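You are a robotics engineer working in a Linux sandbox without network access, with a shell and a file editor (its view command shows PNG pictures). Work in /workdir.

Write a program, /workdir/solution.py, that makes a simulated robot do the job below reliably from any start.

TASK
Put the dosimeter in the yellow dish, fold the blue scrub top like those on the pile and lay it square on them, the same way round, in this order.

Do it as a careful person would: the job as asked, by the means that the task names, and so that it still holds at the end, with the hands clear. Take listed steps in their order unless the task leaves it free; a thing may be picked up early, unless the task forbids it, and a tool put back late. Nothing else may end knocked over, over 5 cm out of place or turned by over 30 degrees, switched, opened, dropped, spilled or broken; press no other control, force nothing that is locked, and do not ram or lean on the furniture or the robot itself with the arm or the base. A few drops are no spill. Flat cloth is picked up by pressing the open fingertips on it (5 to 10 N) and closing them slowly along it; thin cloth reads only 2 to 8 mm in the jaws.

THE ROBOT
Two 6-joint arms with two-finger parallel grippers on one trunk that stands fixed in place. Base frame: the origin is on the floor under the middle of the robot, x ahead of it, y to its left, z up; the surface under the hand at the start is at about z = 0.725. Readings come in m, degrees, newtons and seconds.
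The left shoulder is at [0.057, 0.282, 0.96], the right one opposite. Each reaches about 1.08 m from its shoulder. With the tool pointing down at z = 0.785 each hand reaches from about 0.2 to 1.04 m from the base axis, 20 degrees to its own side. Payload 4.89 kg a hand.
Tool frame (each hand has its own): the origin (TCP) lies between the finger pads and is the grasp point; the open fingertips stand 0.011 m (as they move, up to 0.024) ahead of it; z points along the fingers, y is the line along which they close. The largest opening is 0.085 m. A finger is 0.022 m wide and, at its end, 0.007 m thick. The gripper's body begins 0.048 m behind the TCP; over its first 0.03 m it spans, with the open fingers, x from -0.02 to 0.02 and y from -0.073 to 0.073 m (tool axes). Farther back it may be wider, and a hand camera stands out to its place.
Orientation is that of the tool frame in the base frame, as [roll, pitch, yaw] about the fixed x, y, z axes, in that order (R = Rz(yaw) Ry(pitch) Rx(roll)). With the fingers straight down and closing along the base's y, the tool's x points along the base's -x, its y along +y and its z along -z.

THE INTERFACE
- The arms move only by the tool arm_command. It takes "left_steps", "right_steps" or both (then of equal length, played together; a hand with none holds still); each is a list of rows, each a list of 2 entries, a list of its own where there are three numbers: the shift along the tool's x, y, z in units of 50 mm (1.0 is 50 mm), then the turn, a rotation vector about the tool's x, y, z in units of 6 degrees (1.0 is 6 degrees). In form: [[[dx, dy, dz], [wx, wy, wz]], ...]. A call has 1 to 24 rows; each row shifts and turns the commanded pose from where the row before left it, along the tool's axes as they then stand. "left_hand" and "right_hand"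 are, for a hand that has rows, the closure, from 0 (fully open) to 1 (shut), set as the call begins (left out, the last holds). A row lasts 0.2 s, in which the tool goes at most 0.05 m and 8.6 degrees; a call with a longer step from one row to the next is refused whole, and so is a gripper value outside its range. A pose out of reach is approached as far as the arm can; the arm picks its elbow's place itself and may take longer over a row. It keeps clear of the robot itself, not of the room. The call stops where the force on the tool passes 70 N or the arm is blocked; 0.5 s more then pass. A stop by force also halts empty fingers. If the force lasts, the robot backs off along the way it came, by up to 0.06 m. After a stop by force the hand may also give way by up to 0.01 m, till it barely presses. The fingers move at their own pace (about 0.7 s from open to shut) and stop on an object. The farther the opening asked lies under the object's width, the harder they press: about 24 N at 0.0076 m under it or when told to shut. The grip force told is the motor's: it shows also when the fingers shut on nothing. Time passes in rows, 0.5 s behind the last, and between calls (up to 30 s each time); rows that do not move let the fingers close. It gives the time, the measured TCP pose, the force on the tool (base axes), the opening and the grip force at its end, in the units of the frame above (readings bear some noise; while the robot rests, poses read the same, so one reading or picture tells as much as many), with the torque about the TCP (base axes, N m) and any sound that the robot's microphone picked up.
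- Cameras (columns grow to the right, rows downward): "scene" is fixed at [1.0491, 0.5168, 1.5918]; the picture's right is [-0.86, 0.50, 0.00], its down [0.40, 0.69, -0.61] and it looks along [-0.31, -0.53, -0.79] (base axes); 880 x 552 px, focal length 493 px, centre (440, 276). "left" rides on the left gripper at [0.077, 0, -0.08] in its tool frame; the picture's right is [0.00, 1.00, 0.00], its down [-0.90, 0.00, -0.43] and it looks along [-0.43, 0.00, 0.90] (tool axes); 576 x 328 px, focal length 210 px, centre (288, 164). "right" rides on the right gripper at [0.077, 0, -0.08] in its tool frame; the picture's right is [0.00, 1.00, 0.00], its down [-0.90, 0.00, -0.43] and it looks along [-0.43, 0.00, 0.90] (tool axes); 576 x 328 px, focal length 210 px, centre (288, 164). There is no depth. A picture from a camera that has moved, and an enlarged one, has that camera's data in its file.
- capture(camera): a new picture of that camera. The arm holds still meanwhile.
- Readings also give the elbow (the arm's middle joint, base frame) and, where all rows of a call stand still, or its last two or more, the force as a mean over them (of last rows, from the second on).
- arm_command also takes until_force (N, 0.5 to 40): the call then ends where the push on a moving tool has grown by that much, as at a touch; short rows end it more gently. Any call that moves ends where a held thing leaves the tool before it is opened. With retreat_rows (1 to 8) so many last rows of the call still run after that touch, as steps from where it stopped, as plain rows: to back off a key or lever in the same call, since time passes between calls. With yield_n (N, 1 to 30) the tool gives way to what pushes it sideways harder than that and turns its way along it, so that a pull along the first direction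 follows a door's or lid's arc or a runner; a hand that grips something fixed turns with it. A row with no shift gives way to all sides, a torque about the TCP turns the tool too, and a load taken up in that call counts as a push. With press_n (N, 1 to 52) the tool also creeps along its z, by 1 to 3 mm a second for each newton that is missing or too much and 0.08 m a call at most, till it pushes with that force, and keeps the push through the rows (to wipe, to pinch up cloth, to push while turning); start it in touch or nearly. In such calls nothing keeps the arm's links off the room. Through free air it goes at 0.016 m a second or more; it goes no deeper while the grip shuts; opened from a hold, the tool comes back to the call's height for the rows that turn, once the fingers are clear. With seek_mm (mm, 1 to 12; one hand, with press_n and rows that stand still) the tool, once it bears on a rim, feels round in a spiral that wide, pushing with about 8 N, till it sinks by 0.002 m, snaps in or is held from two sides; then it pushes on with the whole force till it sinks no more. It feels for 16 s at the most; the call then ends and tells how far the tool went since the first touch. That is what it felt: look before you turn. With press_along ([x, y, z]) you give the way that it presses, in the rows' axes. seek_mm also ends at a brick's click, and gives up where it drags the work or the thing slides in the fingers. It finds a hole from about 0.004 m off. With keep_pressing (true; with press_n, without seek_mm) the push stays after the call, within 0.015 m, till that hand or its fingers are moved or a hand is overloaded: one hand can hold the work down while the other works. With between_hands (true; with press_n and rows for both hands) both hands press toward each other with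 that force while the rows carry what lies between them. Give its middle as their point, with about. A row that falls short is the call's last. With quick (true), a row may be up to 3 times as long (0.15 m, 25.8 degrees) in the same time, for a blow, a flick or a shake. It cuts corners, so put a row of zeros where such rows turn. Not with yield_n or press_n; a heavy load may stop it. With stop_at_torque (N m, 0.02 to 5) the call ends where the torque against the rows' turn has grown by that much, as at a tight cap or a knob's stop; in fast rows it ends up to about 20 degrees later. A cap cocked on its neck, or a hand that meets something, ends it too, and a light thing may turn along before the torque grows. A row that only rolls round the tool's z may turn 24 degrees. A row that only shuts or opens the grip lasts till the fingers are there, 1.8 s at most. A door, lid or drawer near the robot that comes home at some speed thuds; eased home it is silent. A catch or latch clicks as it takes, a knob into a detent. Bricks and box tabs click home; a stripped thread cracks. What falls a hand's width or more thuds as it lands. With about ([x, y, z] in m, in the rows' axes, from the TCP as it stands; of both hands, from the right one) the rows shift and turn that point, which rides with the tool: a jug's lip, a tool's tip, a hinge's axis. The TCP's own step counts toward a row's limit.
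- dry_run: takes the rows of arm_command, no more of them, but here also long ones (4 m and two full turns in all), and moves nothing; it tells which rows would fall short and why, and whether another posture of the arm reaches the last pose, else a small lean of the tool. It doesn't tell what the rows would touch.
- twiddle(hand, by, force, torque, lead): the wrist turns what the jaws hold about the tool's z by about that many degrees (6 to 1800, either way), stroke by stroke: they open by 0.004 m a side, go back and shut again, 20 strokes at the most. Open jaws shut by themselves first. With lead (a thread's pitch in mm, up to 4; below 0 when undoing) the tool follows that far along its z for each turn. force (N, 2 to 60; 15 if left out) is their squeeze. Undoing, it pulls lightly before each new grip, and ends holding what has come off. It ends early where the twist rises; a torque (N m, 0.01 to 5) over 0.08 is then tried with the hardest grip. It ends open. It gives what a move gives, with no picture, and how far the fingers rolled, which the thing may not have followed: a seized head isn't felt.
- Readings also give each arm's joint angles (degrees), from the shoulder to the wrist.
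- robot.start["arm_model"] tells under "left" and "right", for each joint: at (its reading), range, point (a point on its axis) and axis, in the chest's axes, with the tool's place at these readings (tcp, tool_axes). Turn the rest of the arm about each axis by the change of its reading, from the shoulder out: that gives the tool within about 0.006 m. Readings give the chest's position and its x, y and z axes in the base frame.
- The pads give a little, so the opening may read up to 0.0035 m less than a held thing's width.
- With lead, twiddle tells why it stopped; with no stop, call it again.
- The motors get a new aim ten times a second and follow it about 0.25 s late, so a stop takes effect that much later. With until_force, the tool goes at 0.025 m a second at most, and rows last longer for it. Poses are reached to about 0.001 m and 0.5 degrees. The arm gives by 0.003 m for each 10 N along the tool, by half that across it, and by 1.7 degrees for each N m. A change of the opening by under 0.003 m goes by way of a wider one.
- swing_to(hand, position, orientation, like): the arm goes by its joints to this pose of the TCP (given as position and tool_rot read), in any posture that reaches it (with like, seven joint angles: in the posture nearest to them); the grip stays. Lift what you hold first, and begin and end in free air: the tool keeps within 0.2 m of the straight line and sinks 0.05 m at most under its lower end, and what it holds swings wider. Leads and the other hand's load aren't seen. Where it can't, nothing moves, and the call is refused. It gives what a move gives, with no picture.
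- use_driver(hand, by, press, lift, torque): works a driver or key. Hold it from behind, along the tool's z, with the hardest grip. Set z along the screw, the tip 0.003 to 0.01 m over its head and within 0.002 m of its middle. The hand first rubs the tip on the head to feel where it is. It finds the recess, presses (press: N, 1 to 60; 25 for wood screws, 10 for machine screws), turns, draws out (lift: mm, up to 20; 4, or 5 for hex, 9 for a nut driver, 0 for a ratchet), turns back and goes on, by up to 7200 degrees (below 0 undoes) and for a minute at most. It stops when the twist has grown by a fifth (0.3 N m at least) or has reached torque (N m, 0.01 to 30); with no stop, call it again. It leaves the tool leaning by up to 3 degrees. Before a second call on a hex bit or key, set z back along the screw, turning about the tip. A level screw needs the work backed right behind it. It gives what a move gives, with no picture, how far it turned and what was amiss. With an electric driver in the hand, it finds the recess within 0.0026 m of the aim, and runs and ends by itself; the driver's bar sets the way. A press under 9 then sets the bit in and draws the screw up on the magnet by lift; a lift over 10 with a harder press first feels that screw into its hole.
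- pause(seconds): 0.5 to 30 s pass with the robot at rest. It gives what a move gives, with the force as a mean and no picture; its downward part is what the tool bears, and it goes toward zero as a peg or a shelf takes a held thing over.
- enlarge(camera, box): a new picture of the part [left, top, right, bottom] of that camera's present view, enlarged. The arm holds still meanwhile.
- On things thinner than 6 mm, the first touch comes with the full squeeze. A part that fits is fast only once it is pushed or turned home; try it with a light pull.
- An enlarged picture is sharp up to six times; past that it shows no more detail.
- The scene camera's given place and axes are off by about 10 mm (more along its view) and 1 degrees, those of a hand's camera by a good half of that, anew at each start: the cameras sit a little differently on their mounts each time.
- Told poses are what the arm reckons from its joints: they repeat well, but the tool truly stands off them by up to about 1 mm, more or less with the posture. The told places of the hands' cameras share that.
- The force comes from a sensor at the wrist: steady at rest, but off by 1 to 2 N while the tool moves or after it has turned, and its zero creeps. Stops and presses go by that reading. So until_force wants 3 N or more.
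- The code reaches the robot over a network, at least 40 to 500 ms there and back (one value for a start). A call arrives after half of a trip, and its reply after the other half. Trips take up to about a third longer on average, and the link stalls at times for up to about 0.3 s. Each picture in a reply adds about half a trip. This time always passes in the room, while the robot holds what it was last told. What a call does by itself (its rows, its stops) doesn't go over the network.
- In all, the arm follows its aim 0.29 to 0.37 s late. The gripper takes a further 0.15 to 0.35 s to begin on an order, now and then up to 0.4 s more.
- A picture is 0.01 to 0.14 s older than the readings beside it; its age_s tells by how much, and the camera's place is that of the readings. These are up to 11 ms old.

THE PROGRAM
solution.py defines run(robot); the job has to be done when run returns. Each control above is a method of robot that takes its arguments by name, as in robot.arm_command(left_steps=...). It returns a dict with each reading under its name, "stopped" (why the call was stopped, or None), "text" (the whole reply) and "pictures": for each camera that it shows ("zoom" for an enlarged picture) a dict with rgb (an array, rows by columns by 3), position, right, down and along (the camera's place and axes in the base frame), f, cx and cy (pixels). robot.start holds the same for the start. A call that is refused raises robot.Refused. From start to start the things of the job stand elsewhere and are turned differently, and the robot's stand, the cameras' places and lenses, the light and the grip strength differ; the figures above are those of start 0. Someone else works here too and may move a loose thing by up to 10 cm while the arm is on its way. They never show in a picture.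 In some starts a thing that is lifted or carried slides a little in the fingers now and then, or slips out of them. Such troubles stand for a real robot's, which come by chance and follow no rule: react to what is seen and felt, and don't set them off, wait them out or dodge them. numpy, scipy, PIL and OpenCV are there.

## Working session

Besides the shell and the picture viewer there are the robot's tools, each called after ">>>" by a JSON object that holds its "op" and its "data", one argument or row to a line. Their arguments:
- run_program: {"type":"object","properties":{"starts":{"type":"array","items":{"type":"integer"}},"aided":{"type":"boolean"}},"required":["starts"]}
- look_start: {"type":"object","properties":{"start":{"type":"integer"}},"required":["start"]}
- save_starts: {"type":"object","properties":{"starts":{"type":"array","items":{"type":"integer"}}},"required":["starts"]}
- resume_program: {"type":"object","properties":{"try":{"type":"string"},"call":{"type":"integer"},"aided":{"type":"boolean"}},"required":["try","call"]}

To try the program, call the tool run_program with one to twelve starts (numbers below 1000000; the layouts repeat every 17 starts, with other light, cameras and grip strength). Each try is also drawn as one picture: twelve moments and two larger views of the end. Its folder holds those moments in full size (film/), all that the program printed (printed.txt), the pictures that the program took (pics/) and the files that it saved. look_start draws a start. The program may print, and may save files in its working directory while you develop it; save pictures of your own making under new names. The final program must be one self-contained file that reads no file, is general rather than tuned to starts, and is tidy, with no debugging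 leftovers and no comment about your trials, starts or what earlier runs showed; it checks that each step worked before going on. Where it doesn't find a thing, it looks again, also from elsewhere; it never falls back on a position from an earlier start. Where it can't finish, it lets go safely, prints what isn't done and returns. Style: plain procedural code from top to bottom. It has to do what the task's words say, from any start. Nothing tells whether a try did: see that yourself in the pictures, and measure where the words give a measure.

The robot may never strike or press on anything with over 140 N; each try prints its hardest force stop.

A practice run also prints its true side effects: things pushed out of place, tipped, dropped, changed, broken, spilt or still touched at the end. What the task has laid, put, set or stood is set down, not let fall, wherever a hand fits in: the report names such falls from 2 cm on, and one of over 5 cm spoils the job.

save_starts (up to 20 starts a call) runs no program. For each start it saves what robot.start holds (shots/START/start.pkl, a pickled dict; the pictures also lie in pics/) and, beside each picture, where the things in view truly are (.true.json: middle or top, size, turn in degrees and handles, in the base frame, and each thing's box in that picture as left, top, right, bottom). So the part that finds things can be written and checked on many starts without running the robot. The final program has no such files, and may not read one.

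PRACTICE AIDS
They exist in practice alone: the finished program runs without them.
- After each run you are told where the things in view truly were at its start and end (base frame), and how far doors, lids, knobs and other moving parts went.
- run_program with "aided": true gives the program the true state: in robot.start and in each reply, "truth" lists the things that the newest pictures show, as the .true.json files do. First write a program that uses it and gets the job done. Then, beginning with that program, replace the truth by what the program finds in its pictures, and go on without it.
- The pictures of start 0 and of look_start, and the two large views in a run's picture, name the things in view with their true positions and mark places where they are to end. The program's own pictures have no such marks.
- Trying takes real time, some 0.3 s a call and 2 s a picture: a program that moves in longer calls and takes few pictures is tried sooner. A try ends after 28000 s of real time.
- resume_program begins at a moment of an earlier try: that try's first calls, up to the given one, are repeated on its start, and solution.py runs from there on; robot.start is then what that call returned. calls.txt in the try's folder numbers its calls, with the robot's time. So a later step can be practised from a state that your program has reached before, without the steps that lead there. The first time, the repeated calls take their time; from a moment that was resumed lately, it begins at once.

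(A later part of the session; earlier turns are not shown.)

```bash
cd /workdir; cat dev/a_base.py; cat dev/dbg.py; cat dev/build.sh
```

```text
"""Put the dosimeter in the dish, then spread, fold and pile the scrub top.

A hand's pose is six numbers: the TCP's x, y, z, the lean of the fingers away from straight
down (degrees toward +x and toward +y) and the yaw (degrees; 0 closes along y, camera behind).
"""
import itertools

import cv2
import numpy as np
from scipy import ndimage
from scipy.optimize import least_squares
from scipy.spatial import cKDTree
from scipy.spatial.transform import Rotation

TABLE = 0.725
HANDS = ("left", "right")
SIDE = {"left": 1, "right": -1}
OTHER = {"left": "right", "right": "left"}
FOOT = {"left": np.array([0.06, 0.42]), "right": np.array([0.06, -0.42])}
SHOULDER_Z, UPPER_ARM, FOREARM, WRIST_OFFSET, WRIST_LINK, TOOL_LENGTH = 0.96, 0.425, 0.392, 0.134, 0.1, 0.242
FULL_OPENING, FINGERTIP, FINGER_WIDTH = 0.085, 0.022, 0.022
CAMERA = np.array([0.077, 0, -0.08])
BRISK = 0.42
DOSIMETER_SIZE, DOSIMETER_HEIGHT, DISH_HEIGHT, DISH_FLOOR = (0.032, 0.056), 0.017, 0.022, 0.004

state = {}


class Trouble(Exception):
    """A step has not worked."""


class OutOfReach(Trouble):
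    """The arms cannot take up the poses that a step needs."""


# ---------------------------------------------------------------- geometry

def unit(degrees):
    return np.array([np.cos(np.radians(degrees)), np.sin(np.radians(degrees))])


def heading(vector):
    return float(np.degrees(np.arctan2(vector[1], vector[0])))


def wrap(degrees, period=360.0):
    return (degrees + period / 2) % period - period / 2


def length(vector):
    return float(np.linalg.norm(vector))


def make_pose(xy, z, yaw=0.0, lean=(0.0, 0.0)):
    return np.array([xy[0], xy[1], z, lean[0], lean[1], yaw], float)


def tool_axes(pose):
    lean, yaw = (cv2.Rodrigues(np.radians(turn))[0] for turn in ([pose[4], -pose[3], 0.0], [0.0, 0.0, pose[5]]))
    return lean @ yaw * [-1, 1, -1]


def tip_pose(point, yaw, lean):
    """The pose that has the fingertips at this point, with their lowest corner at its height."""
    pose = make_pose(point, point[2], yaw, lean)
    axes = tool_axes(pose)
    pose[:3] += [0, 0, FINGER_WIDTH / 2 * abs(axes[2, 0])] - FINGERTIP * axes[:, 2]
    return pose


def tip_of(pose):
    return pose[:3] + FINGERTIP * tool_axes(pose)[:, 2]


def bearing(hand, xy):
    return heading(np.asarray(xy[:2]) - FOOT[hand])


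def arm_posture(hand, pose):
    """Spare reach, wrist bend and roll at this pose, and the places of the arm's joints from the TCP back."""
    mirror = np.array([1, SIDE[hand], 1])
    axes = tool_axes(pose)
    x, z = axes[:, 0] * mirror, axes[:, 2] * mirror
    shoulder = np.append(FOOT["left"], SHOULDER_Z)
    wrist = pose[:3] * mirror - TOOL_LENGTH * z - shoulder
    pan = np.arctan2(wrist[1], wrist[0]) + np.arcsin(WRIST_OFFSET / max(length(wrist[:2]), WRIST_OFFSET))
    out, across = np.array([np.cos(pan), np.sin(pan), 0]), np.array([-np.sin(pan), np.cos(pan), 0])
    pitch = np.arctan2(z @ out, -z[2])
    link = out * np.cos(pitch) + [0, 0, np.sin(pitch)]
    forearm_end = wrist - WRIST_LINK * link + WRIST_OFFSET * across
    stretch = length(forearm_end)
    rise = np.arctan2(forearm_end[2], forearm_end @ out) + np.arccos(
        np.clip((UPPER_ARM ** 2 + stretch ** 2 - FOREARM ** 2) / (2 * UPPER_ARM * stretch), -1, 1))
    elbow = UPPER_ARM * (out * np.cos(rise) + [0, 0, np.sin(rise)])
    roll = np.degrees(np.arctan2(x @ np.cross(z, link), -x @ link))
    expected = SIDE[hand] * pose[5] - np.degrees(pan)
    joints = np.array([wrist + TOOL_LENGTH * z, wrist, wrist - WRIST_LINK * link, forearm_end, elbow])
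    return {"spare": UPPER_ARM + FOREARM - stretch, "bend": np.degrees(np.arcsin(z @ across)),
            "roll": expected + wrap(roll - expected), "joints": (joints + shoulder) * mirror,
            "camera": pose[:3] + axes @ CAMERA}


def over_pile(point, margin):
    return "pile" in state and cv2.pointPolygonTest(corners(state["pile"], margin).astype(np.float32), point[:2], False) > 0


def reachable(hand, pose, spare=0.012):
    posture = arm_posture(hand, pose)
    return (spare < posture["spare"] < 0.6 and abs(posture["bend"]) < 66 and abs(posture["roll"]) < 168
            and posture["joints"][3, 2] > TABLE + 0.125
            and posture["camera"][2] > TABLE + 0.045 + 0.025 * over_pile(posture["camera"], 0.025))


def clearance(postures):
    """How far the two arms stay from each other, each taken as a chain of balls."""
    balls = [np.vstack([posture["camera"], resampled(posture["joints"], 0.04)[2:]]) for posture in postures]
    radii = [np.append(0.03, np.full(len(chain) - 1, 0.055)) for chain in balls]
    return (np.linalg.norm(balls[0][:, None] - balls[1], axis=2) - radii[0][:, None] - radii[1]).min()


def best_poses(choices):
    """For each hand one of its (cost, place, yaw, lean) choices: the cheapest in reach that keep the arms apart."""
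    within = {hand: [] for hand in choices}
    for hand, found in within.items():
        for cost, point, yaw, lean in sorted(choices[hand], key=lambda choice: choice[0]):
            pose = tip_pose(point, yaw, lean)
            if reachable(hand, pose):
                found.append((cost, pose, arm_posture(hand, pose)))
            if len(found) == 30:
                break
        if not found:
            raise OutOfReach(f"the {hand} hand cannot reach {np.round(point, 2)}")
    for picks in sorted(itertools.product(*within.values()), key=lambda picks: sum(pick[0] for pick in picks)):
        if len(picks) == 1 or clearance([pick[2] for pick in picks]) > 0.025:
            return {hand: pick[1] for hand, pick in zip(within, picks)}
    raise OutOfReach("the arms would be in each other's way")


def grip_choices(hand, xy, z, closing, turns=(0,), roll_to_come=0.0):
    """Ways to set both fingertips down at a place, closing along this direction or one turned from it."""
    choices = []
    for yaw, turn, lean in itertools.product(wrap(closing - 90, 180) + np.array([-180, 0, 180]), turns, range(-36, 37, 6)):
        rolls = np.abs(yaw + turn - bearing(hand, xy) + np.array([0, roll_to_come]))
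        cost = abs(lean) + abs(turn) + rolls.sum() / 12 + 2 * max(rolls.max() - 150, 0)
        choices.append((cost, np.append(xy, z), yaw + turn, lean * unit(yaw + turn)))
    return choices


def carry_choices(hand, point, yaw, lean):
    """Ways to have the fingertips at a point in the air with about this yaw and lean."""
    outward = bearing(hand, point)
    return [(more + abs(aside) / 4 + abs(turn), point, yaw + turn, lean + more * unit(outward + aside))
            for more in range(0, 121, 6) for aside in (0, -40, 40) for turn in (0, -30, 30, -60, 60)
            if more or not aside]


# ---------------------------------------------------------------- motion

def reading(hand, name):
    return state["reply"][f"{hand}_{name}"]


def pose_of(hand):
    axes = Rotation.from_euler("xyz", reading(hand, "tool_rot"), degrees=True).as_matrix()
    lean = np.degrees(np.arccos(np.clip(-axes[2, 2], -1, 1))) * unit(heading(axes[:, 2]))
    pose = np.concatenate([reading(hand, "position"), lean, [0.0]])
    twist = tool_axes(pose).T @ axes
    joints = reading(hand, "joint angles")
    expected = SIDE[hand] * (joints[-1] - joints[0])
    pose[5] = expected + wrap(-heading(twist[:, 0]) - expected)
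    return pose


def shifted(pose, dx=0.0, dy=0.0, dz=0.0):
    return pose + [dx, dy, dz, 0, 0, 0]


def above(hand, pose, height):
    """A pose over this one, and a little nearer to the arm so that it is in reach as well."""
    return shifted(pose, *(-1.8 * height ** 2 * unit(bearing(hand, pose))), height)


def command(rows, opening=None, **options):
    arguments = {f"{hand}_steps": steps for hand, steps in rows.items()}
    for hand, width in (opening or {}).items():
        arguments[f"{hand}_hand"] = float(np.clip(1 - width / FULL_OPENING, 0, 1))
    state["reply"] = state["robot"].arm_command(**arguments, **options)
    return state["reply"]["stopped"]


def move(ways, speed=0.24, opening=None, **options):
    """Take each named hand through its pose or list of poses; gives why it stopped short, if it did."""
    ways = {hand: np.vstack([pose_of(hand), way]) for hand, way in ways.items()}
    quick = speed > 0.245
    most_shift, most_turn = speed * 0.2, 16.0 if quick else 8.0
    samples = {hand: [way[0]] for hand, way in ways.items()}
    for leg in range(max(len(way) for way in ways.values()) - 1):
        legs = {hand: way[min(leg + 1, len(way) - 1)] - samples[hand][-1] for hand, way in ways.items()}
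        count = int(np.ceil(max(max(length(d[:3]) / most_shift, (length(d[3:5]) + abs(d[5])) / most_turn, 1)
                                for d in legs.values())))
        for hand, difference in legs.items():
            begin = samples[hand][-1]
            samples[hand] += [begin + difference * (k + 1) / count for k in range(count)]
    rows = {hand: [] for hand in ways}
    for hand, poses in samples.items():
        frames = [tool_axes(pose) for pose in poses]
        for k in range(len(poses) - 1):
            shift = frames[k].T @ (poses[k + 1][:3] - poses[k][:3])
            turn = Rotation.from_matrix(frames[k].T @ frames[k + 1]).as_rotvec(degrees=True)
            rows[hand].append([(shift / 0.05).tolist(), (turn / 6).tolist()])
    if quick:
        options["quick"] = True
    for first in range(0, max(len(steps) for steps in rows.values()), 24):
        stopped = command({hand: steps[first:first + 24] for hand, steps in rows.items()},
                          opening if first == 0 else None, **options)
        if stopped:
            return stopped
    return None


def set_fingers(opening, rows=1, **options):
    return command({hand: [[[0, 0, 0], [0, 0, 0]]] * rows for hand in opening}, opening, **options)


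def rest_pose(hand):
    return make_pose([0.42, 0.42 * SIDE[hand]], TABLE + 0.36)


# ---------------------------------------------------------------- pictures

def corrected(picture, mount):
    """The picture with its camera's place and axes put right by the mount's error (m, radians)."""
    axes = np.column_stack([picture["right"], picture["down"], picture["along"]])
    return {"rgb": picture["rgb"], "f": picture["f"], "middle": np.array([picture["cx"], picture["cy"]]) - 0.5,
            "position": picture["position"] + axes @ mount[:3],
            "axes": axes @ Rotation.from_rotvec(mount[3:]).as_matrix()}


def raw_picture(camera):
    return state["robot"].capture(camera=camera)["pictures"][camera]


def raw_close_up(camera, view, point, radius):
    """An enlarged picture of what lies within the radius round a point of the camera's present view."""
    size = np.array(view["rgb"].shape[1::-1])
    half = np.clip(view["f"] * radius / length(point - view["position"]), 28, size[1] / 2) * size / size[1]
    middle = np.clip(to_pixels(view, point), half, size - half)
    box = np.round(np.concatenate([middle - half, middle + half])).astype(int).tolist()
    return state["robot"].enlarge(camera=camera, box=box)["pictures"]["zoom"]


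def look(camera):
    return corrected(raw_picture(camera), state["mount"][camera])


def look_closer(camera, view, point, radius):
    return corrected(raw_close_up(camera, view, point, radius), state["mount"][camera])


def to_pixels(view, points):
    local = (np.asarray(points) - view["position"]) @ view["axes"]
    return view["middle"] + view["f"] * local[..., :2] / np.maximum(local[..., 2:], 1e-3)


def rays(view, pixels):
    flat = (np.asarray(pixels, float) - view["middle"]) / view["f"]
    return np.concatenate([flat, np.ones_like(flat[..., :1])], -1) @ view["axes"].T


def to_level(view, pixels, z):
    """Where the pixels' lines of sight meet the level plane at height z."""
    ray = rays(view, pixels)
    return view["position"][:2] + ray[..., :2] * (z - view["position"][2]) / np.minimum(ray[..., 2:], -1e-3)


def viewing_pose(hand, target, distance, yaw=0.0, lean=(0.0, 0.0), spot=(0.0, -0.1)):
    """A pose from which the target shows at this spot of the picture (right, down; in focal lengths)."""
    sight = np.array([-0.43, 0, 0.90]) + spot[0] * np.array([0, 1, 0]) + spot[1] * np.array([-0.90, 0, -0.43])
    offset = CAMERA + distance * sight / length(sight)
    for extra in range(0, 90, 4):
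        pose = make_pose([0, 0], 0, yaw, np.asarray(lean) + extra * unit(bearing(hand, target)))
        pose[:3] = target - tool_axes(pose) @ offset
        if reachable(hand, pose, 0.015):
            return pose
    raise Trouble(f"the {hand} hand cannot look at {np.round(target, 2)}")


def yellow_mask(rgb):
    red, green, blue = cv2.GaussianBlur(rgb, (0, 0), 0.6).astype(float).transpose(2, 0, 1)
    return np.minimum(red, green) - blue > 0.3 * red + 12


def yellow_patches(view, z):
    """The yellow patches of a picture as level rectangles at height z."""
    mask = yellow_mask(view["rgb"])
    labels, count = ndimage.label(ndimage.binary_dilation(mask, iterations=3))
    patches = []
    for label in range(1, count + 1):
        pixels = np.argwhere(mask & (labels == label))[:, ::-1]
        if len(pixels) < 25:
            continue
        centre, size, angle = cv2.minAreaRect((to_level(view, pixels, z) * 1000).astype(np.float32))
        patches.append({"centre": np.array(centre) / 1000, "size": np.sort(size) / 1000,
                        "along": angle if size[0] > size[1] else angle + 90})
    return patches


def find_yellow(view, z, size, slack):
    """The patch on the bench that is nearest to this size, or None."""
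    misfit = lambda patch: np.abs(patch["size"] / size - 1).max()
    patches = [patch for patch in yellow_patches(view, z) if misfit(patch) < slack
               and 0.5 < patch["centre"][0] < 1.15 and abs(patch["centre"][1]) < 0.98]
    return min(patches, key=misfit, default=None)


def find_dosimeter(view, slack=0.25):
    return find_yellow(view, TABLE + DOSIMETER_HEIGHT, [0.028, 0.049], slack)


def find_dish(view, slack=0.15):
    return find_yellow(view, TABLE + DISH_HEIGHT, [0.1, 0.12], slack)


def holds_dosimeter(view, dish):
    """Whether the dosimeter's case and display, which are not yellow, show in the dish and clear of its rim."""
    steps = np.linspace(-0.43, 0.43, 87)
    shares = np.stack(np.meshgrid(steps, steps), -1)
    points = place({"origin": dish["centre"], "heading": dish["along"]}, shares * dish["size"])
    red, _, blue = sample(view, view["rgb"], points, TABLE + DISH_HEIGHT).transpose(2, 0, 1)
    yellowness = (red - blue) / (red + blue + 1)
    dull = (yellowness < 0.45 * np.median(yellowness)) & (red < 1.1 * np.median(red))
    return dull.mean() > 0.015 and np.abs(shares[dull].mean(0)).max() < 0.3


# ---- DEBUG
import time, pickle, json, traceback
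T0 = time.time()
np.set_printoptions(precision=3, suppress=True, linewidth=200, legacy='1.25')
def log(*a):
    with open('log.txt', 'a') as f:
        print('[%6.1f %5.0f]' % (state['reply']['t'], time.time() - T0), *a, file=f)
def bump():
    state['calls'] = state.get('calls', 0) + 1
    return state['calls']
_command, _raw_close_up, _corrected = command, raw_close_up, corrected
def command(rows, opening=None, **options):
    t0 = time.time(); s0 = state['reply']['t']
    st = _command(rows, opening, **options)
    r = state['reply']
    log('call%d %dr %.1fs' % (bump(), len(next(iter(rows.values()))), r['t'] - s0),
        ' '.join('%s %s F%s g%.4f' % (h[0], np.round(pose_of(h), 3).tolist()[:3] + np.round(pose_of(h)[3:]).astype(int).tolist(), r[h + '_force'], r[h + '_finger_gap']) for h in rows), options or '', 'STOP ' + st if st else '')
    if st: log('   TEXT', r['text'][:400].replace('\n', ' | '))
    return st
def keep(picture, camera, r):
    n = bump()
    for t in r.get('truth') or []:
        state.setdefault('truth', {})[t['name']] = t
    top = [t for t in r.get('truth') or [] if t['name'] == 'blue scrub top' and state.get('cloth')]
    log('pic%d' % n, camera, *[(t['own_corners'], t['neck'], t['lies_open'], t['top_z']) for t in top])
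    small = dict(picture, rgb=cv2.imencode('.png', picture['rgb'])[1])
    pickle.dump({'picture': small, 'camera': camera, 'state': {k: v for k, v in state.items() if k not in ('robot', 'reply')}}, open('v%03d_%s.pkl' % (n, camera), 'wb'))
    return picture
def raw_picture(camera):
    r = state["robot"].capture(camera=camera)
    return keep(r["pictures"][camera], camera, r)
def raw_close_up(camera, *a):
    return keep(_raw_close_up(camera, *a), camera + 'Z', {})
def peek(why):
    log('peek', why); raw_picture('scene')
def traced(name):
    f = globals()[name]
    def g(*a, **k):
        short = lambda x: {k: short(v) for k, v in x.items() if k not in ('rgb', 'axes', 'view')} if isinstance(x, dict) else '..' if isinstance(x, np.ndarray) and x.size > 12 else round(x, 3) if isinstance(x, float) else [short(v) for v in x] if isinstance(x, (tuple, list)) else x
        log('>>', name, *short(a))
        r = f(*a, **k)
        log('<<', name, short(r))
        return r
    globals()[name] = g
for _n in TRACE if 'TRACE' in globals() else 'locate calibrate holds_dosimeter carry_dosimeter lower_until_touch look_at_cloth draw_out drag_over_edge fold_hem_under refit shoulder_hold faces_up neckline_contrast take_hem_corner fold_up_hem folded_length turn_over lay_on_pile pinch tauten find_pile find_bench_edge'.split():
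    if _n in globals(): traced(_n)
def begin(robot):
    state.update(holding=set(), robot=robot, reply=robot.start, mount={c: np.zeros(6) for c in ('left', 'right', 'scene')})
    state['truth'] = {}
    for t in reversed(robot.start.get('truth') or []):
        state['truth'][t['name']] = t
#!/bin/sh
cd /workdir/dev; cat a_base.py b_see.py c_dosimeter.py d_cloth.py dbg.py "$@" > ../solution.py; python3 -m pyflakes ../solution.py 2>/dev/null; python3 -m py_compile ../solution.py
```

```bash
cd /workdir; cat dev/b_see.py; cat dev/c_dosimeter.py; cat dev/tops.py dev/pk.py dev/lib.py dev/mock3.py
```

```text
# ---------------------------------------------------------------- the bench and the cloth in pictures

PILE_HEIGHT = 0.039
CELL = 0.002
GRID = np.stack(np.meshgrid(np.arange(0.4, 1.3, CELL), np.arange(-0.9, 1.1, CELL), indexing="ij"), -1)

# Half of the top's edge, from the back of the neck round to the hem: (across, down from the neck points).
HALF_TOP = np.array([(0, 0.016), (0.04, 0.012), (0.074, 0), (0.086, 0.015), (0.14, 0.039), (0.2, 0.068),
                     (0.36, 0.186), (0.255, 0.297), (0.22, 0.272), (0.225, 0.665), (0, 0.665)])
FRONT_NECKLINE = np.array([(0, 0.112), (0.025, 0.107), (0.05, 0.088), (0.07, 0.058)])
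TOP_LENGTH, HALF_BODY, HALF_SPAN = HALF_TOP[-1, 1], HALF_TOP[-2, 0], HALF_TOP[6, 0]


def blueness(rgb):
    red, _, blue = cv2.GaussianBlur(rgb.astype(np.float32), (0, 0), 0.6).transpose(2, 0, 1)
    return (blue - red) / (blue + red + 12)


def sample(view, image, points, z):
    """The image's values where these points of the level plane at height z show in the view."""
    points = np.concatenate([points, np.full_like(points[..., :1], z)], -1)
    pixels = to_pixels(view, points).astype(np.float32)
    return cv2.remap(image.astype(np.float32), pixels, None, cv2.INTER_LINEAR)


def in_picture(view, points, z):
    pixels = to_pixels(view, np.concatenate([points, np.full_like(points[..., :1], z)], -1))
    return np.all((pixels > 3) & (pixels < np.array(view["rgb"].shape[1::-1]) - 4), -1)


def cloth_map(view, z):
    blue = blueness(view["rgb"])
    return sample(view, blue - np.percentile(blue, 35), GRID, z) > 0.13


def to_cells(points):
    return np.round((np.asarray(points) - GRID[0, 0])[..., ::-1] / CELL).astype(np.int32)


def resampled(line, step):
    along = np.append(0, np.cumsum(np.linalg.norm(np.diff(line, axis=0), axis=1)))
    return np.stack([np.interp(np.arange(0, along[-1], step), along, column) for column in line.T], -1)


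def outlines(mask):
    """The anticlockwise outlines of a map's large patches, the largest first."""
    mask = cv2.morphologyEx(mask.astype(np.uint8), cv2.MORPH_CLOSE, np.ones((3, 3)))
    found = []
    for contour in sorted(cv2.findContours(mask, cv2.RETR_EXTERNAL, cv2.CHAIN_APPROX_NONE)[0],
                          key=cv2.contourArea, reverse=True):
        if cv2.contourArea(contour) * CELL ** 2 > 0.02:
            line = ndimage.gaussian_filter1d(GRID[contour[:, 0, 1], contour[:, 0, 0]], 1.0, axis=0, mode="wrap")
            found.append(resampled(np.vstack([line, line[:1]]), CELL))
    return found


def frame(degrees):
    """Rows: the way across a garment (to the left when its collar is ahead) and the way down it."""
    return np.array([unit(degrees + 90), -unit(degrees)])


def place(garment, points):
    return garment["origin"] + np.asarray(points) @ frame(garment["heading"])


def local(garment, points):
    return (np.asarray(points) - garment["origin"]) @ frame(garment["heading"]).T


def find_bench_edge(view):
    """The bench's near edge as x = a y + b: the farthest long, sharp, straight step in brightness."""
    grey = np.log(cv2.GaussianBlur(view["rgb"].mean(2), (0, 0), 0.8) + 8)
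    ys = view["position"][1] + np.linspace(-0.3, 0.3, 61)
    xs = np.arange(0.49, 0.68, 0.002)
    best = (0.0, None)
    for slope in np.linspace(-0.09, 0.09, 19):
        lines = np.stack(np.broadcast_arrays(xs[:, None] + slope * (ys - ys.mean()), ys), -1)
        shades = sample(view, grey, lines, TABLE)
        steps = np.abs(np.median((shades[4:] - shades[:-4]) * in_picture(view, lines[:-4], TABLE), axis=1))
        peaks = np.flatnonzero((steps > 0.04) & (steps == ndimage.maximum_filter1d(steps, 15)))
        if len(peaks) and steps[peaks[-1]] > best[0]:
            best = (steps[peaks[-1]], np.array([slope, xs[peaks[-1] + 2] - slope * ys.mean()]))
    return best[1]


def fit_rectangle(outline, degrees):
    """The rectangle, headed about this way, that the middle parts of the outline's four sides follow."""
    box = {"origin": (outline.min(0) + outline.max(0)) / 2, "heading": degrees}
    for _ in range(3):
        points = local(box, outline)
        low, high = points.min(0), points.max(0)
        share = (points - low) / (high - low)
        sides = [points[(np.abs(share[:, 1] - 0.55) < 0.33) & (np.abs(share[:, 0] - k) < 0.5)] for k in (0, 1)]
        ends = [points[(np.abs(share[:, 0] - 0.5) < 0.2) & (np.abs(share[:, 1] - k) < 0.5)] for k in (0, 1)]
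        (right, left), (top, bottom) = [np.median(s[:, 0]) for s in sides], [np.median(e[:, 1]) for e in ends]
        top -= HALF_TOP[1, 1]
        slope = np.mean([np.polyfit(side[:, 1], side[:, 0], 1)[0] for side in sides])
        box = {"origin": place(box, [(left + right) / 2, top]), "heading": box["heading"] - np.degrees(slope),
               "width": left - right, "length": bottom - top}
    return box


def find_pile(view):
    """The blue patch that is a rectangle of a folded garment's size, or None."""
    z = TABLE + 0.5 * PILE_HEIGHT
    for outline in outlines(cloth_map(view, z)):
        _, size, angle = cv2.minAreaRect(outline.astype(np.float32))
        if (0.24 < min(size) < 0.35 and 0.33 < max(size) < 0.45 and in_picture(view, outline, z).all()
                and cv2.contourArea(outline.astype(np.float32)) > 0.86 * size[0] * size[1]):
            return fit_rectangle(outline, wrap(angle if size[0] > size[1] else angle + 90, 180))
    return None


def corners(box, margin=0.0):
    half, bottom = box["width"] / 2 + margin, box["length"] + margin
    return place(box, [(half, -margin), (half, bottom), (-half, bottom), (-half, -margin)])


def find_loose_cloth(view):
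    """The outline of the cloth beside the pile, or None."""
    mask = cloth_map(view, TABLE + 0.004).astype(np.uint8)
    foot = corners(state["pile"], 0.012)
    top = to_level(view, to_pixels(view, np.column_stack([foot, [TABLE + PILE_HEIGHT] * 4])), TABLE)
    cv2.fillConvexPoly(mask, cv2.convexHull(to_cells(np.vstack([foot, top]))), 0)
    return next(iter(outlines(mask)), None)


def directions(line, reach, mode="wrap"):
    index = np.arange(len(line))
    way = np.take(line, index + reach, 0, mode=mode) - np.take(line, index - reach, 0, mode=mode)
    return way / np.maximum(np.linalg.norm(way, axis=1, keepdims=True), 1e-9)


PATTERN = resampled(np.vstack([HALF_TOP, HALF_TOP[-2::-1] * [-1, 1]]), 0.004)
PATTERN_WAYS = directions(PATTERN, 1)
OUT, DOWN = np.abs(PATTERN[:, 0]), PATTERN[:, 1]
PARTS = {"collar": (OUT < 0.1) & (DOWN < 0.1), "shoulder": (OUT >= 0.1) & (OUT < 0.21) & (DOWN < 0.1),
         "sleeve": (OUT >= 0.21) & (DOWN < 0.3), "flank": (OUT > 0.2) & (DOWN > 0.3) & (DOWN < 0.5),
         "corner": np.hypot(OUT - HALF_BODY, DOWN - TOP_LENGTH) < 0.1}


def on_bench(outline):
    """The part of an outline that is not hanging over the bench's edge, and its directions."""
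    kept = outline[:, 0] > state["edge"][0] * outline[:, 1] + state["edge"][1] - 0.035
    return outline[kept], directions(outline, 2)[kept]


def snap(top, outline, weight, slack):
    """The top's place moved till its weighted edge follows the outline, with how well each bit of the edge does."""
    points, ways = on_bench(outline)
    tree, top = cKDTree(points), dict(top)
    for widen in (2.5, 2.0, 1.5, 1.2, 1.0, 1.0, 1.0):
        edge = place(top, PATTERN)
        distance, nearest = tree.query(edge)
        alike = np.sum(PATTERN_WAYS @ frame(top["heading"]) * ways[nearest], 1)
        fit = np.exp(-(distance / slack / widen) ** 2 - 10 * (1 - alike) / widen)
        normal = ways[nearest] @ [[0, 1], [-1, 0]]
        rows = np.column_stack([normal, np.sum((edge - top["origin"]) * ways[nearest], 1)])
        gaps = np.sum((points[nearest] - edge) * normal, 1)
        trusted = rows.T * fit * weight
        step = np.linalg.solve(trusted @ rows + np.diag([0.3, 0.3, 0.02]), trusted @ gaps)
        top.update(origin=top["origin"] + step[:2], heading=wrap(top["heading"] + np.degrees(step[2])))
    return dict(top, fit=fit, score=float(fit @ weight) * 0.004)


def fit_top(outline):
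    """The place of a flat top whose edge the most of this outline follows."""
    points, ways = (each[::3] for each in on_bench(outline))
    weight = np.select([PARTS["collar"], DOWN < 0.5], [2.0, 1.0], 0.3)
    guesses = []
    for degrees in range(-180, 180, 4):
        seen, own = np.nonzero(ways @ (PATTERN_WAYS @ frame(degrees)).T > 0.96)
        origins = points[seen] - PATTERN[own] @ frame(degrees)
        votes, xs, ys = np.histogram2d(*origins.T, [np.arange(0.4, 1.3, 0.008), np.arange(-0.6, 1.1, 0.008)],
                                       weights=weight[own])
        votes = ndimage.gaussian_filter(votes, 1.0)
        row, column = np.unravel_index(votes.argmax(), votes.shape)
        guesses.append((votes.max(), {"origin": np.array([xs[row], ys[column]]) + 0.004, "heading": degrees}))
    guesses = sorted(guesses, key=lambda guess: -guess[0])[:20]
    return max((snap(top, outline, weight, 0.014) for _, top in guesses), key=lambda top: top["score"])


def shows(top, part, side=0):
    """The share of this part of the top's edge, on one side or both, that lies where it does on a flat top."""
    return top["fit"][PARTS[part] & (PATTERN[:, 0] * side >= 0)].mean()


def neckline_contrast(view, top, z):
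    """How much darker than the cloth round it the seam of a front neckline shows under this collar."""
    seam = resampled(np.vstack([FRONT_NECKLINE[:0:-1] * [-1, 1], FRONT_NECKLINE]), 0.003)
    outward = directions(seam, 3, "clip") @ [[0, 1], [-1, 0]]
    contrasts = []
    for aside in np.linspace(-0.012, 0.012, 7):
        arcs = seam + [aside, 0] + np.arange(-0.016, 0.018, 0.001)[:, None, None] * outward
        shades = np.log(sample(view, view["rgb"][..., 1:].mean(2), place(top, arcs), z) + 1)
        shades = ndimage.gaussian_filter(shades, (1.5, 2))
        contrasts.append(np.percentile(shades[14:] - shades[7:-7], 30, axis=1).max())
    return max(contrasts)


# ---------------------------------------------------------------- looking round, and the dosimeter

LABEL_Z = TABLE + DOSIMETER_HEIGHT
SEARCH_SPOTS = (("right", (0.82, -0.3), 0), ("left", (0.8, 0.15), 0), ("right", (0.8, -0.1), 70),
                ("left", (0.8, -0.1), -70), ("right", (0.85, -0.6), -40), ("left", (0.85, 0.5), 40))
MOUNT_VIEWS = ((0, 0.45, (0, -0.1)), (80, 0.4, (-0.7, -0.2)), (80, 0.24, (0, -0.3)),
               (0, 0.24, (0, -0.1)), (-80, 0.24, (0, -0.3)), (-80, 0.4, (0.7, -0.2)))


def view_from(hand, pose):
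    """Take this hand to the pose and the other one, if it is free, out of the way, and look."""
    ways = {hand: pose} if state["holding"] else {OTHER[hand]: rest_pose(OTHER[hand]), hand: pose}
    if move(ways, BRISK, {each: FULL_OPENING for each in ways}):
        for each in ways:
            move({each: ways[each]})
    return look(hand)


def search(finder, name):
    """Look over the bench from one place after another until the finder finds its thing."""
    for hand, spot, yaw in SEARCH_SPOTS:
        view = view_from(hand, viewing_pose(hand, np.append(spot, TABLE), 0.58, yaw, spot=(0, -0.14)))
        found = finder(view)
        if found is None:
            found = finder(look_closer(hand, view, np.append(spot, TABLE), 0.2))
        if found is not None:
            return found
    raise Trouble(f"the {name} is nowhere to be seen")


def locate(hand, finder, name, last_seen, distance):
    """Find a thing from right above, beginning where it was last seen."""
    for yaw in (0, 50, -50, 0):
        target = np.append((last_seen or search(finder, name))["centre"], LABEL_Z)
        view = view_from(hand, viewing_pose(hand, target, distance, bearing(hand, target) + yaw, spot=(0, -0.25)))
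        last_seen = finder(view)
        if last_seen and length(last_seen["centre"] - target[:2]) < 0.05:
            return last_seen
    raise Trouble(f"the {name} cannot be made out")


def calibrate(hand, dosimeter):
    """Learn how the hand's camera sits on its mount from how the dosimeter shows from several sides."""
    for turn in (0, 20, -20):
        dosimeter = locate(hand, find_dosimeter, "dosimeter", dosimeter, 0.28)
        target = np.append(dosimeter["centre"], LABEL_Z)
        sightings = []
        for yaw, distance, spot in MOUNT_VIEWS:
            view = view_from(hand, viewing_pose(hand, target, distance, bearing(hand, target) + yaw + turn, spot=spot))
            picture = raw_close_up(hand, view, target, 0.09)
            view = corrected(picture, state["mount"][hand])
            found = find_dosimeter(view)
            if found:
                sightings.append((picture, to_pixels(view, np.append(found["centre"], LABEL_Z))))

        def misses(guess):
            angles = [(to_pixels(corrected(picture, guess[:6]), np.append(guess[6:], LABEL_Z)) - pixel) / picture["f"]
                      for picture, pixel in sightings]
            return np.concatenate([np.ravel(angles) / 0.002, guess[:3] / 0.006, guess[3:6] / 0.01])

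        if len(sightings) >= 5:
            fit = least_squares(misses, np.append(np.zeros(6), target[:2]))
            if np.abs(fit.fun[:-6]).max() < 3:
                state["mount"][hand] = fit.x[:6]
                break
    return dosimeter


def lower_until_touch(hand, pose):
    """Come down on the pose and a little beyond it; gives how far over it the touch came."""
    move({hand: shifted(pose, dz=-0.004)}, 0.04, until_force=4)
    return pose_of(hand)[2] - pose[2]


def carry_dosimeter(hand, grip, across, target, floor):
    """Take the dosimeter at this grip, carry it just clear of the pile and set it down at the target."""
    clear = PILE_HEIGHT + 0.009
    move({hand: [above(hand, grip, 0.1), shifted(grip, dz=0.035)]}, opening={hand: across + 0.026})
    if move({hand: grip}, 0.05, until_force=6):
        move({hand: above(hand, grip, 0.1)})
        return
    set_fingers({hand: 0.0})
    if abs(reading(hand, "finger_gap") - across) < 0.008:
        turn = bearing(hand, target) - bearing(hand, grip)
        end = tip_pose(np.append(target, 0), grip[5] + turn, length(grip[3:5]) * unit(heading(grip[3:5]) + turn))
        end[2] = grip[2]
        if not move({hand: [shifted(grip, dz=clear)] * 3 + [shifted(end, dz=clear)] * 2}, 0.18):
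            if lower_until_touch(hand, shifted(end, dz=floor)) > 0.013:
                move({hand: [shifted(end, dz=clear)] * 3 + [shifted(grip, dz=clear)] * 2}, 0.18)
                lower_until_touch(hand, grip)
    set_fingers({hand: across + 0.012})
    move({hand: [above(hand, pose_of(hand), height) for height in (0.03, 0.1)]})


def grip_on_dosimeter(hand, dosimeter):
    """The pose to take the dosimeter in, and its width between the fingers."""
    choices = grip_choices(hand, dosimeter["centre"], TABLE + 0.003, dosimeter["along"] + 90, (0, 90))
    grip = best_poses({hand: choices})[hand]
    return grip, DOSIMETER_SIZE[int(abs(wrap(grip[5] - dosimeter["along"], 180)) > 45)]


def put_dosimeter_in_dish(dosimeter):
    dish = None
    for _ in range(8):
        dish = locate("right", find_dish, "dish", dish, 0.3)
        if holds_dosimeter(look("right"), dish):
            return
        dosimeter = locate("right", find_dosimeter, "dosimeter", dosimeter, 0.25)
        try:
            carry_dosimeter("right", *grip_on_dosimeter("right", dosimeter), dish["centre"], DISH_FLOOR)
        except OutOfReach:
            move({"right": rest_pose("right")}, BRISK)
            x, y = dosimeter["centre"]
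            nearer = np.array([max(x - 0.15, bench_edge(y) + 0.06), y])
            carry_dosimeter("left", *grip_on_dosimeter("left", dosimeter), nearer, 0.0)
    raise Trouble("the dosimeter does not get into the dish")
"""tops.py cols[,skip] rundir...: all views from above with fits"""
exec(open('/workdir/dev/lib.py').read())
import re,time
ims=[]; cols,skip=(list(map(int,sys.argv[1].split(',')))+[0])[:2]
for d in sys.argv[2:]:
    txt=open(d+'/log.txt').read()
    for m in list(re.finditer(r'>> look_at_cloth.*?pic(\d+) (left|right)',txt,re.S))[skip:]:
        v=PV(d+'/v%03d_%s.pkl'%(int(m[1]),m[2])); im=top_image(v); o=find_loose_cloth(v); t=d.split('/')[-1]+' '+m[1]
        g=cv2.GaussianBlur(im.astype('f4'),(0,0),1.0); im=np.clip(g+1.5*(g-cv2.GaussianBlur(g,(0,0),4)),0,255).astype('u1')
        r=re.search(r"<< look_at_cloth \{'origin': array\(\[ *([-\d.]+) *, *([-\d.]+) *\]\), 'heading': ([-\d.]+).*?'score': ([-\d.]+)",txt[m.end():])
        if r:
            top={'origin':np.array([float(r[1]),float(r[2])]),'heading':float(r[3])}; t+=' %s h%.0f'%(r[4],top['heading'])
            if float(r[4])>.5: draw_top(im,top)
        draw(im,corners(state['pile']),(0,255,0),True)
        tr=state['truth'].get('blue scrub top')
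        if tr:
            for i,c in enumerate(tr['own_corners']+[tr['neck']]): cv2.circle(im,tuple(to_cells(c[:2])),3,[(255,0,0),(255,140,0),(255,255,0),(255,255,255),(255,0,255)][i],-1)
        g=re.search(r'call\d+ [^\n]*press_n|>> look_at_cloth',txt[m.end():])
        if g:
            for q in re.findall(r' [lr] \[([-\d.]+), ([-\d.]+).*? g([-\d.]+)',g[0]):
                c=tuple(to_cells(np.array(q[:2],float))); cv2.drawMarker(im,c,(0,0,0),0,9); t+=' g%.1f'%(1000*float(q[2]))
        ims.append(crop(im,pile_side()+.36,.48)[30:360].copy())
        for i,l in enumerate(t.split('\n')): cv2.putText(ims[-1],l,(3,12+13*i),0,.45,(200,0,0),1)
tile(ims,cols)
"""pk.py cols,w,h pkl...: contact sheet of saved views"""
import sys,pickle,cv2,numpy as np
cols,w,h=map(int,sys.argv[1].split(',')); ims=[]
for p in sys.argv[2:]:
    d=pickle.load(open(p,'rb')); im=cv2.imdecode(d['picture']['rgb'],1)[...,::-1]
    if 'scene' not in d['camera']: im=im[::-1,::-1]
    im=np.clip((im/255.)**.85*1.35*255,0,255).astype('u1')
    s=min(w/im.shape[1],h/im.shape[0]); im=cv2.resize(im,None,fx=s,fy=s,interpolation=cv2.INTER_AREA)
    o=np.zeros((h,w,3),'u1'); o[:im.shape[0],:im.shape[1]]=im[:h,:w]
    cv2.putText(o,p.split('runs/')[-1][:-4],(4,14),0,.45,(0,0,255),1); ims.append(o)
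while len(ims)%cols: ims.append(ims[0]*0)
cv2.imwrite('/workdir/pics/s.png',np.vstack([np.hstack(ims[i:i+cols]) for i in range(0,len(ims),cols)]))
import sys,glob,os; sys.path.insert(0,'/workdir/dev')
from vis import *
for _f in sorted(glob.glob('/workdir/dev/[a-d]_*.py')): exec(compile(open(_f).read(),_f,'exec'))
def V(path,mount=np.zeros(6)): return corrected(load(path),mount)
def top_image(v,z=TABLE,gain=1.4):
    im=np.clip(sample(v,v['rgb'],GRID,z)*gain,0,255).astype('u1'); return im
def draw(im,pts,col,closed=False): cv2.polylines(im,[to_cells(pts)],closed,col,1)
def draw_top(im,top,col=(255,0,0)):
    draw(im,place(top,np.vstack([HALF_TOP,HALF_TOP[::-1]*[-1,1]])),col)
def crop(im,y,half=0.55,text=''):
    c=int((y-GRID[0,0,1])/CELL); n=int(half/CELL); im=np.pad(im,((0,0),(n,n),(0,0)))[:400,c:c+2*n][::-1,::-1].copy()
    for i,t in enumerate(text.split('\n')): cv2.putText(im,t,(3,12+13*i),0,.42,(255,0,0),1)
    return im
def tile(ims,cols,out='/workdir/pics/s.png'):
    ims=list(ims)
    while len(ims)%cols: ims.append(ims[0]*0)
    save(out,np.vstack([np.hstack(ims[i:i+cols]) for i in range(0,len(ims),cols)]))
def PV(path):
    d=pickle.load(open(path,'rb')); p=d['picture']; p['rgb']=cv2.imdecode(p['rgb'],1); state.update(d['state'])
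    return corrected(p,state['mount'][d['camera'].rstrip('Z')])
"""reach test of the cloth actions over the layouts"""
import sys; args=sys.argv[1:]; sys.argv=sys.argv[:1]
exec(open('/workdir/dev/mock2.py').read())
import traceback,warnings; warnings.simplefilter('ignore')
for st in args or range(17):
    l=LAY[str(st)]; l.setdefault('dos',[0.7,l['c'][1]+.25]); l.setdefault('dish',[0.7,l['c'][1]-.25]); l.setdefault('top',[0.85,l['c'][1]+.58])
    m=load(); rb=M2(m,int(st)); m.begin(rb); rb.dos=np.array([5,5.])
    S=m.state; S['edge']=np.array([0,l['xe']]); S['pile']={'origin':np.array(l['c'])+0.18*m.unit(l['yaw']),'heading':l['yaw'],'width':.28,'length':.36}
    ps=m.pile_side(); xe=l['xe']; print('== layout',st,'xe',xe,'ps %.2f'%ps)
    def T(name,f,hold=None):
        try: return f()
        except Exception as e:
            tb=sys.exc_info()[2]
            while tb.tb_next: tb=tb.tb_next
            print({h:w[0][1] for h,w in tb.tb_frame.f_locals.get('within',{}).items() if w})
            print('  FAIL',name,repr(e) if isinstance(e,m.Trouble) else traceback.format_exc(), [x.lineno for x in traceback.extract_tb(sys.exc_info()[2])][2:4]); S['holding']=set(hold or [])
    def home(): m.move({'left':m.make_pose([xe,ps+.42],1.265),'right':m.rest_pose('right')},.4)
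    def mk(h,o):
        D={'heading':h,'origin':np.array(o),'score':1,'fit':np.ones(len(m.PATTERN)),'hand':'left'}; D['outline']=m.place(D,m.PATTERN); return D
    queue=[mk(-110,[xe+.1,ps+.08]),mk(-130.,[xe+.2,ps+.13]),mk(-90.,[xe+.3,ps+.02])]
    lac=m.look_at_cloth
    def fake():
        r=lac(); return dict(queue.pop(0),view=r['view'])
    m.look_at_cloth=fake; m.face=lambda t:False; m.truth_says=lambda t:None
    S.update(across=.2,drag=.31,slack=.1)
    tt=m.tauten; m.tauten=lambda:None
    S['slack']=0
    r=T('shoulders',lambda:m.get_shoulders((np.array([xe+.2,ps+.4]),90)))
    top=T('hem',lambda:m.fold_hem_under(r[0],.4))
    home(); top['outline']=m.place(top,m.PATTERN)
    for uv in [(-0.09, 0.29), (0.06, 0.27)]: T('test',lambda:m.pinch_test(top,uv,.085,7,2))
    home()
    holds = {hand: m.shoulder_hold(top, hand, -m.SIDE[hand]) for hand in m.HANDS}
    T('p2',lambda:m.pinch({hand: (m.place(top, hold), top['heading']) for hand, hold in holds.items()}, 0.034))
    T('hem2',lambda:m.fold_hem_under(r[0],.4))
    home()
    T('lay',lambda:m.lay_on_pile(top,.365,.085,7,3))
    T('views',m.side_views)
    print('  t',rb.r['t'])
```

```bash
cd /workdir; grep -E "PINCHTEST|flat_side|truth local|FINAL|folded_length|faces_up" runs/012_start0/log.txt | cut -c1-260; ls runs/012_start0; python3 dev/tops.py 4 runs/012_start0
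```

```text
[ 141.7   750] flat_side True {'collar': 0.74, 'shoulder': 0.86, 'sleeve': 0.19, 'flank': 0.74, 'corner': 0.54}
[ 141.7   750] truth local [[-0.104, 0.402], [-0.204, 0.657], [-0.3, 0.186], [0.282, 0.11]] [0.007 0.016]
[ 141.7   750] >> faces_up {'origin': array([0.69 , 0.098]), 'heading': -130.881, 'fit': '..', 'score': 0.823, 'outline': '..', 'hand': 'left'}
[ 141.7   758] << faces_up True
[ 141.7   758] truth local [[-0.104, 0.402], [-0.204, 0.657], [-0.3, 0.186], [0.282, 0.11]] [0.007 0.016]
[ 180.9  1145] truth local [[0.36, 0.096], [-0.04, 0.012], [-0.131, 0.176], [0.425, 0.07]] [0.067 0.056]
[ 180.9  1145] >> folded_length {'origin': array([0.639, 0.243]), 'heading': 173.52, 'fit': '..', 'score': 0.113, 'outline': '..', 'hand': 'left'} [-0.14, 0.14]
[ 180.9  1145] << folded_length 0.321
[ 191.7  1206] PINCHTEST (-0.09, 0.29) 0.085 7 1 0.0064 0.0059
[ 205.7  1328] PINCHTEST (0.06, 0.27) 0.06 7 3 0.0068 0.0068
[ 216.8  1407] PINCHTEST (-0.06, 0.19) 0.046 20 1 0.0059 0.0053
[ 254.3  1679] truth local [[0.264, 0.113], [-0.057, 0.073], [-0.16, 0.115], [0.234, 0.299]] [0.083 0.097]
[ 254.3  1680] >> folded_length {'origin': array([0.59 , 0.169]), 'heading': 180, 'fit': '..', 'score': 0.214, 'outline': '..', 'hand': 'left'} [0.08, 0.18]
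[ 254.3  1680] << folded_length 0.346
[ 303.2  2188] FINAL {'name': 'blue scrub top', 'centre': [0.83, -0.211, 0.778], 'corners': [[0.658, -0.335, 0.782], [0.999, -0.344, 0.767], [0.973, -0.079, 0.788], [0.678, -0.101, 0.796]], 'top_z': 0.812, 'own_corners': [[0.909, -0.292, 0.774], [0.869, -0.353
calls.txt
film
film.png
log.txt
pics
printed.txt
solution.py
v002_right.pkl
v004_right.pkl
v005_rightZ.pkl
v007_left.pkl
v008_leftZ.pkl
v010_left.pkl
v012_left.pkl
v013_leftZ.pkl
v015_left.pkl
v016_leftZ.pkl
v018_left.pkl
v019_leftZ.pkl
v021_left.pkl
v022_leftZ.pkl
v024_left.pkl
v025_leftZ.pkl
v027_left.pkl
v028_leftZ.pkl
v030_right.pkl
v032_right.pkl
v033_rightZ.pkl
v035_right.pkl
v036_rightZ.pkl
v038_right.pkl
v039_rightZ.pkl
v041_right.pkl
v042_rightZ.pkl
v044_right.pkl
v045_rightZ.pkl
v047_right.pkl
v048_rightZ.pkl
v050_right.pkl
v052_right.pkl
v053_right.pkl
v055_right.pkl
v064_right.pkl
v065_right.pkl
v067_right.pkl
v069_left.pkl
v071_left.pkl
v076_scene.pkl
v080_right.pkl
v090_left.pkl
v091_leftZ.pkl
v097_scene.pkl
v099_scene.pkl
v103_left.pkl
v108_left.pkl
v116_left.pkl
v122_left.pkl
v125_left.pkl
v131_scene.pkl
v133_scene.pkl
v137_left.pkl
v138_leftZ.pkl
v145_scene.pkl
v149_scene.pkl
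v151_scene.pkl
v153_scene.pkl
v156_right.pkl
v157_rightZ.pkl
v158_scene.pkl
v159_sceneZ.pkl
```

View /workdir/pics/s.png

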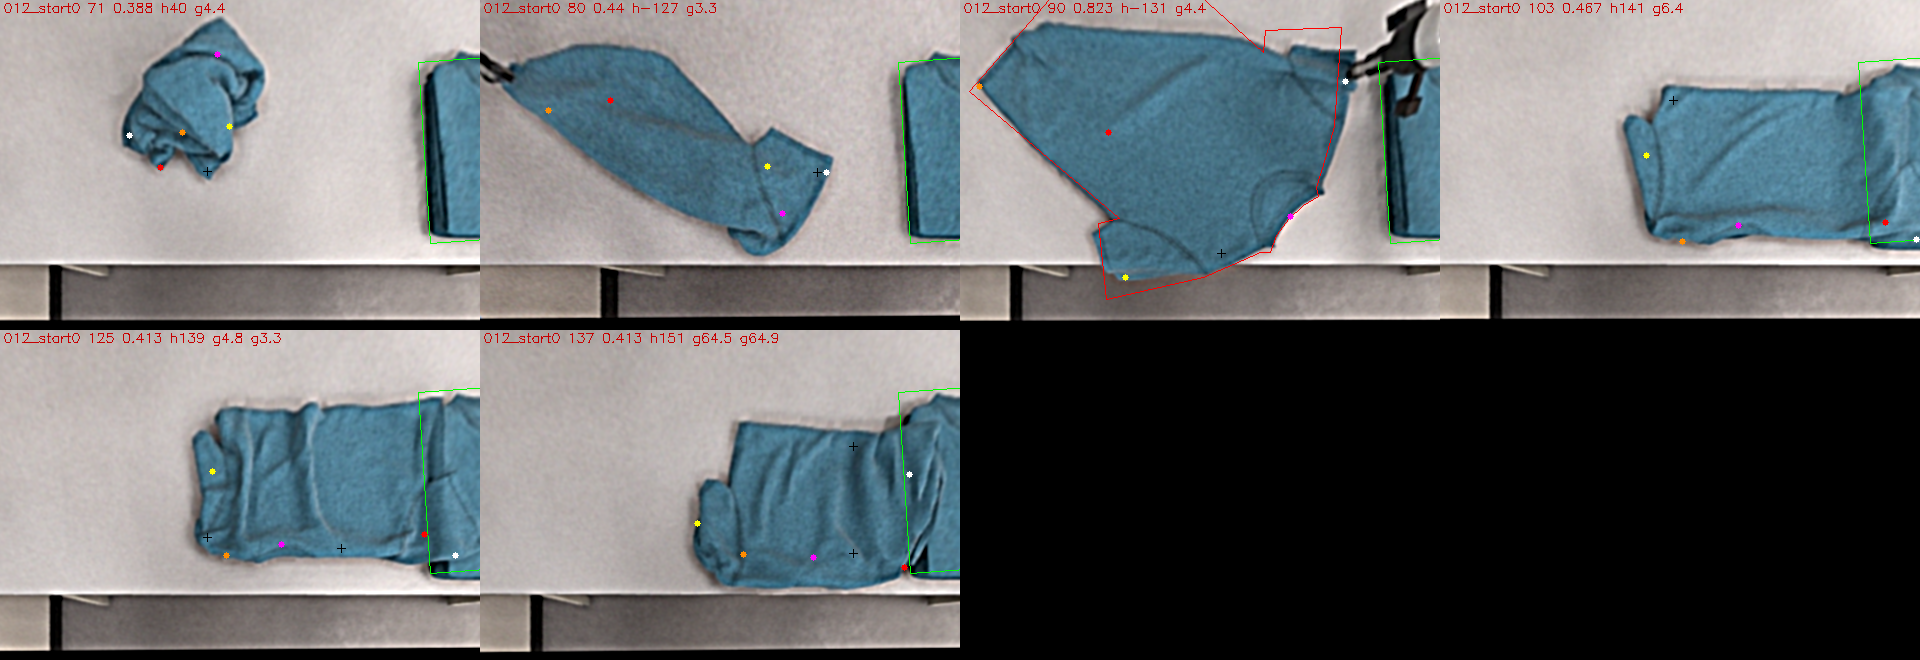

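```bash
cd /workdir; d=runs/012_start0; python3 dev/pk.py 3,640,400 $d/v097_scene.pkl $d/v099_scene.pkl $d/v103_left.pkl $d/v108_left.pkl $d/v116_left.pkl $d/v122_left.pkl $d/v131_scene.pkl $d/v133_scene.pkl $d/v138_leftZ.pkl; cp pics/s.png pics/s1.png;  python3 dev/pk.py 3,640,400 $d/v145_scene.pkl $d/v149_scene.pkl $d/v151_scene.pkl $d/v153_scene.pkl $d/v157_rightZ.pkl $d/v159_sceneZ.pkl; cp pics/s.png pics/s2.png; python3 dev/tops.py 4 runs/012_start1 runs/012_start12 runs/012_start16;  cp pics/s.png pics/s3.png; python3 dev/tops.py 4 runs/012_start10 runs/012_start6
```

```text
(no output)
```

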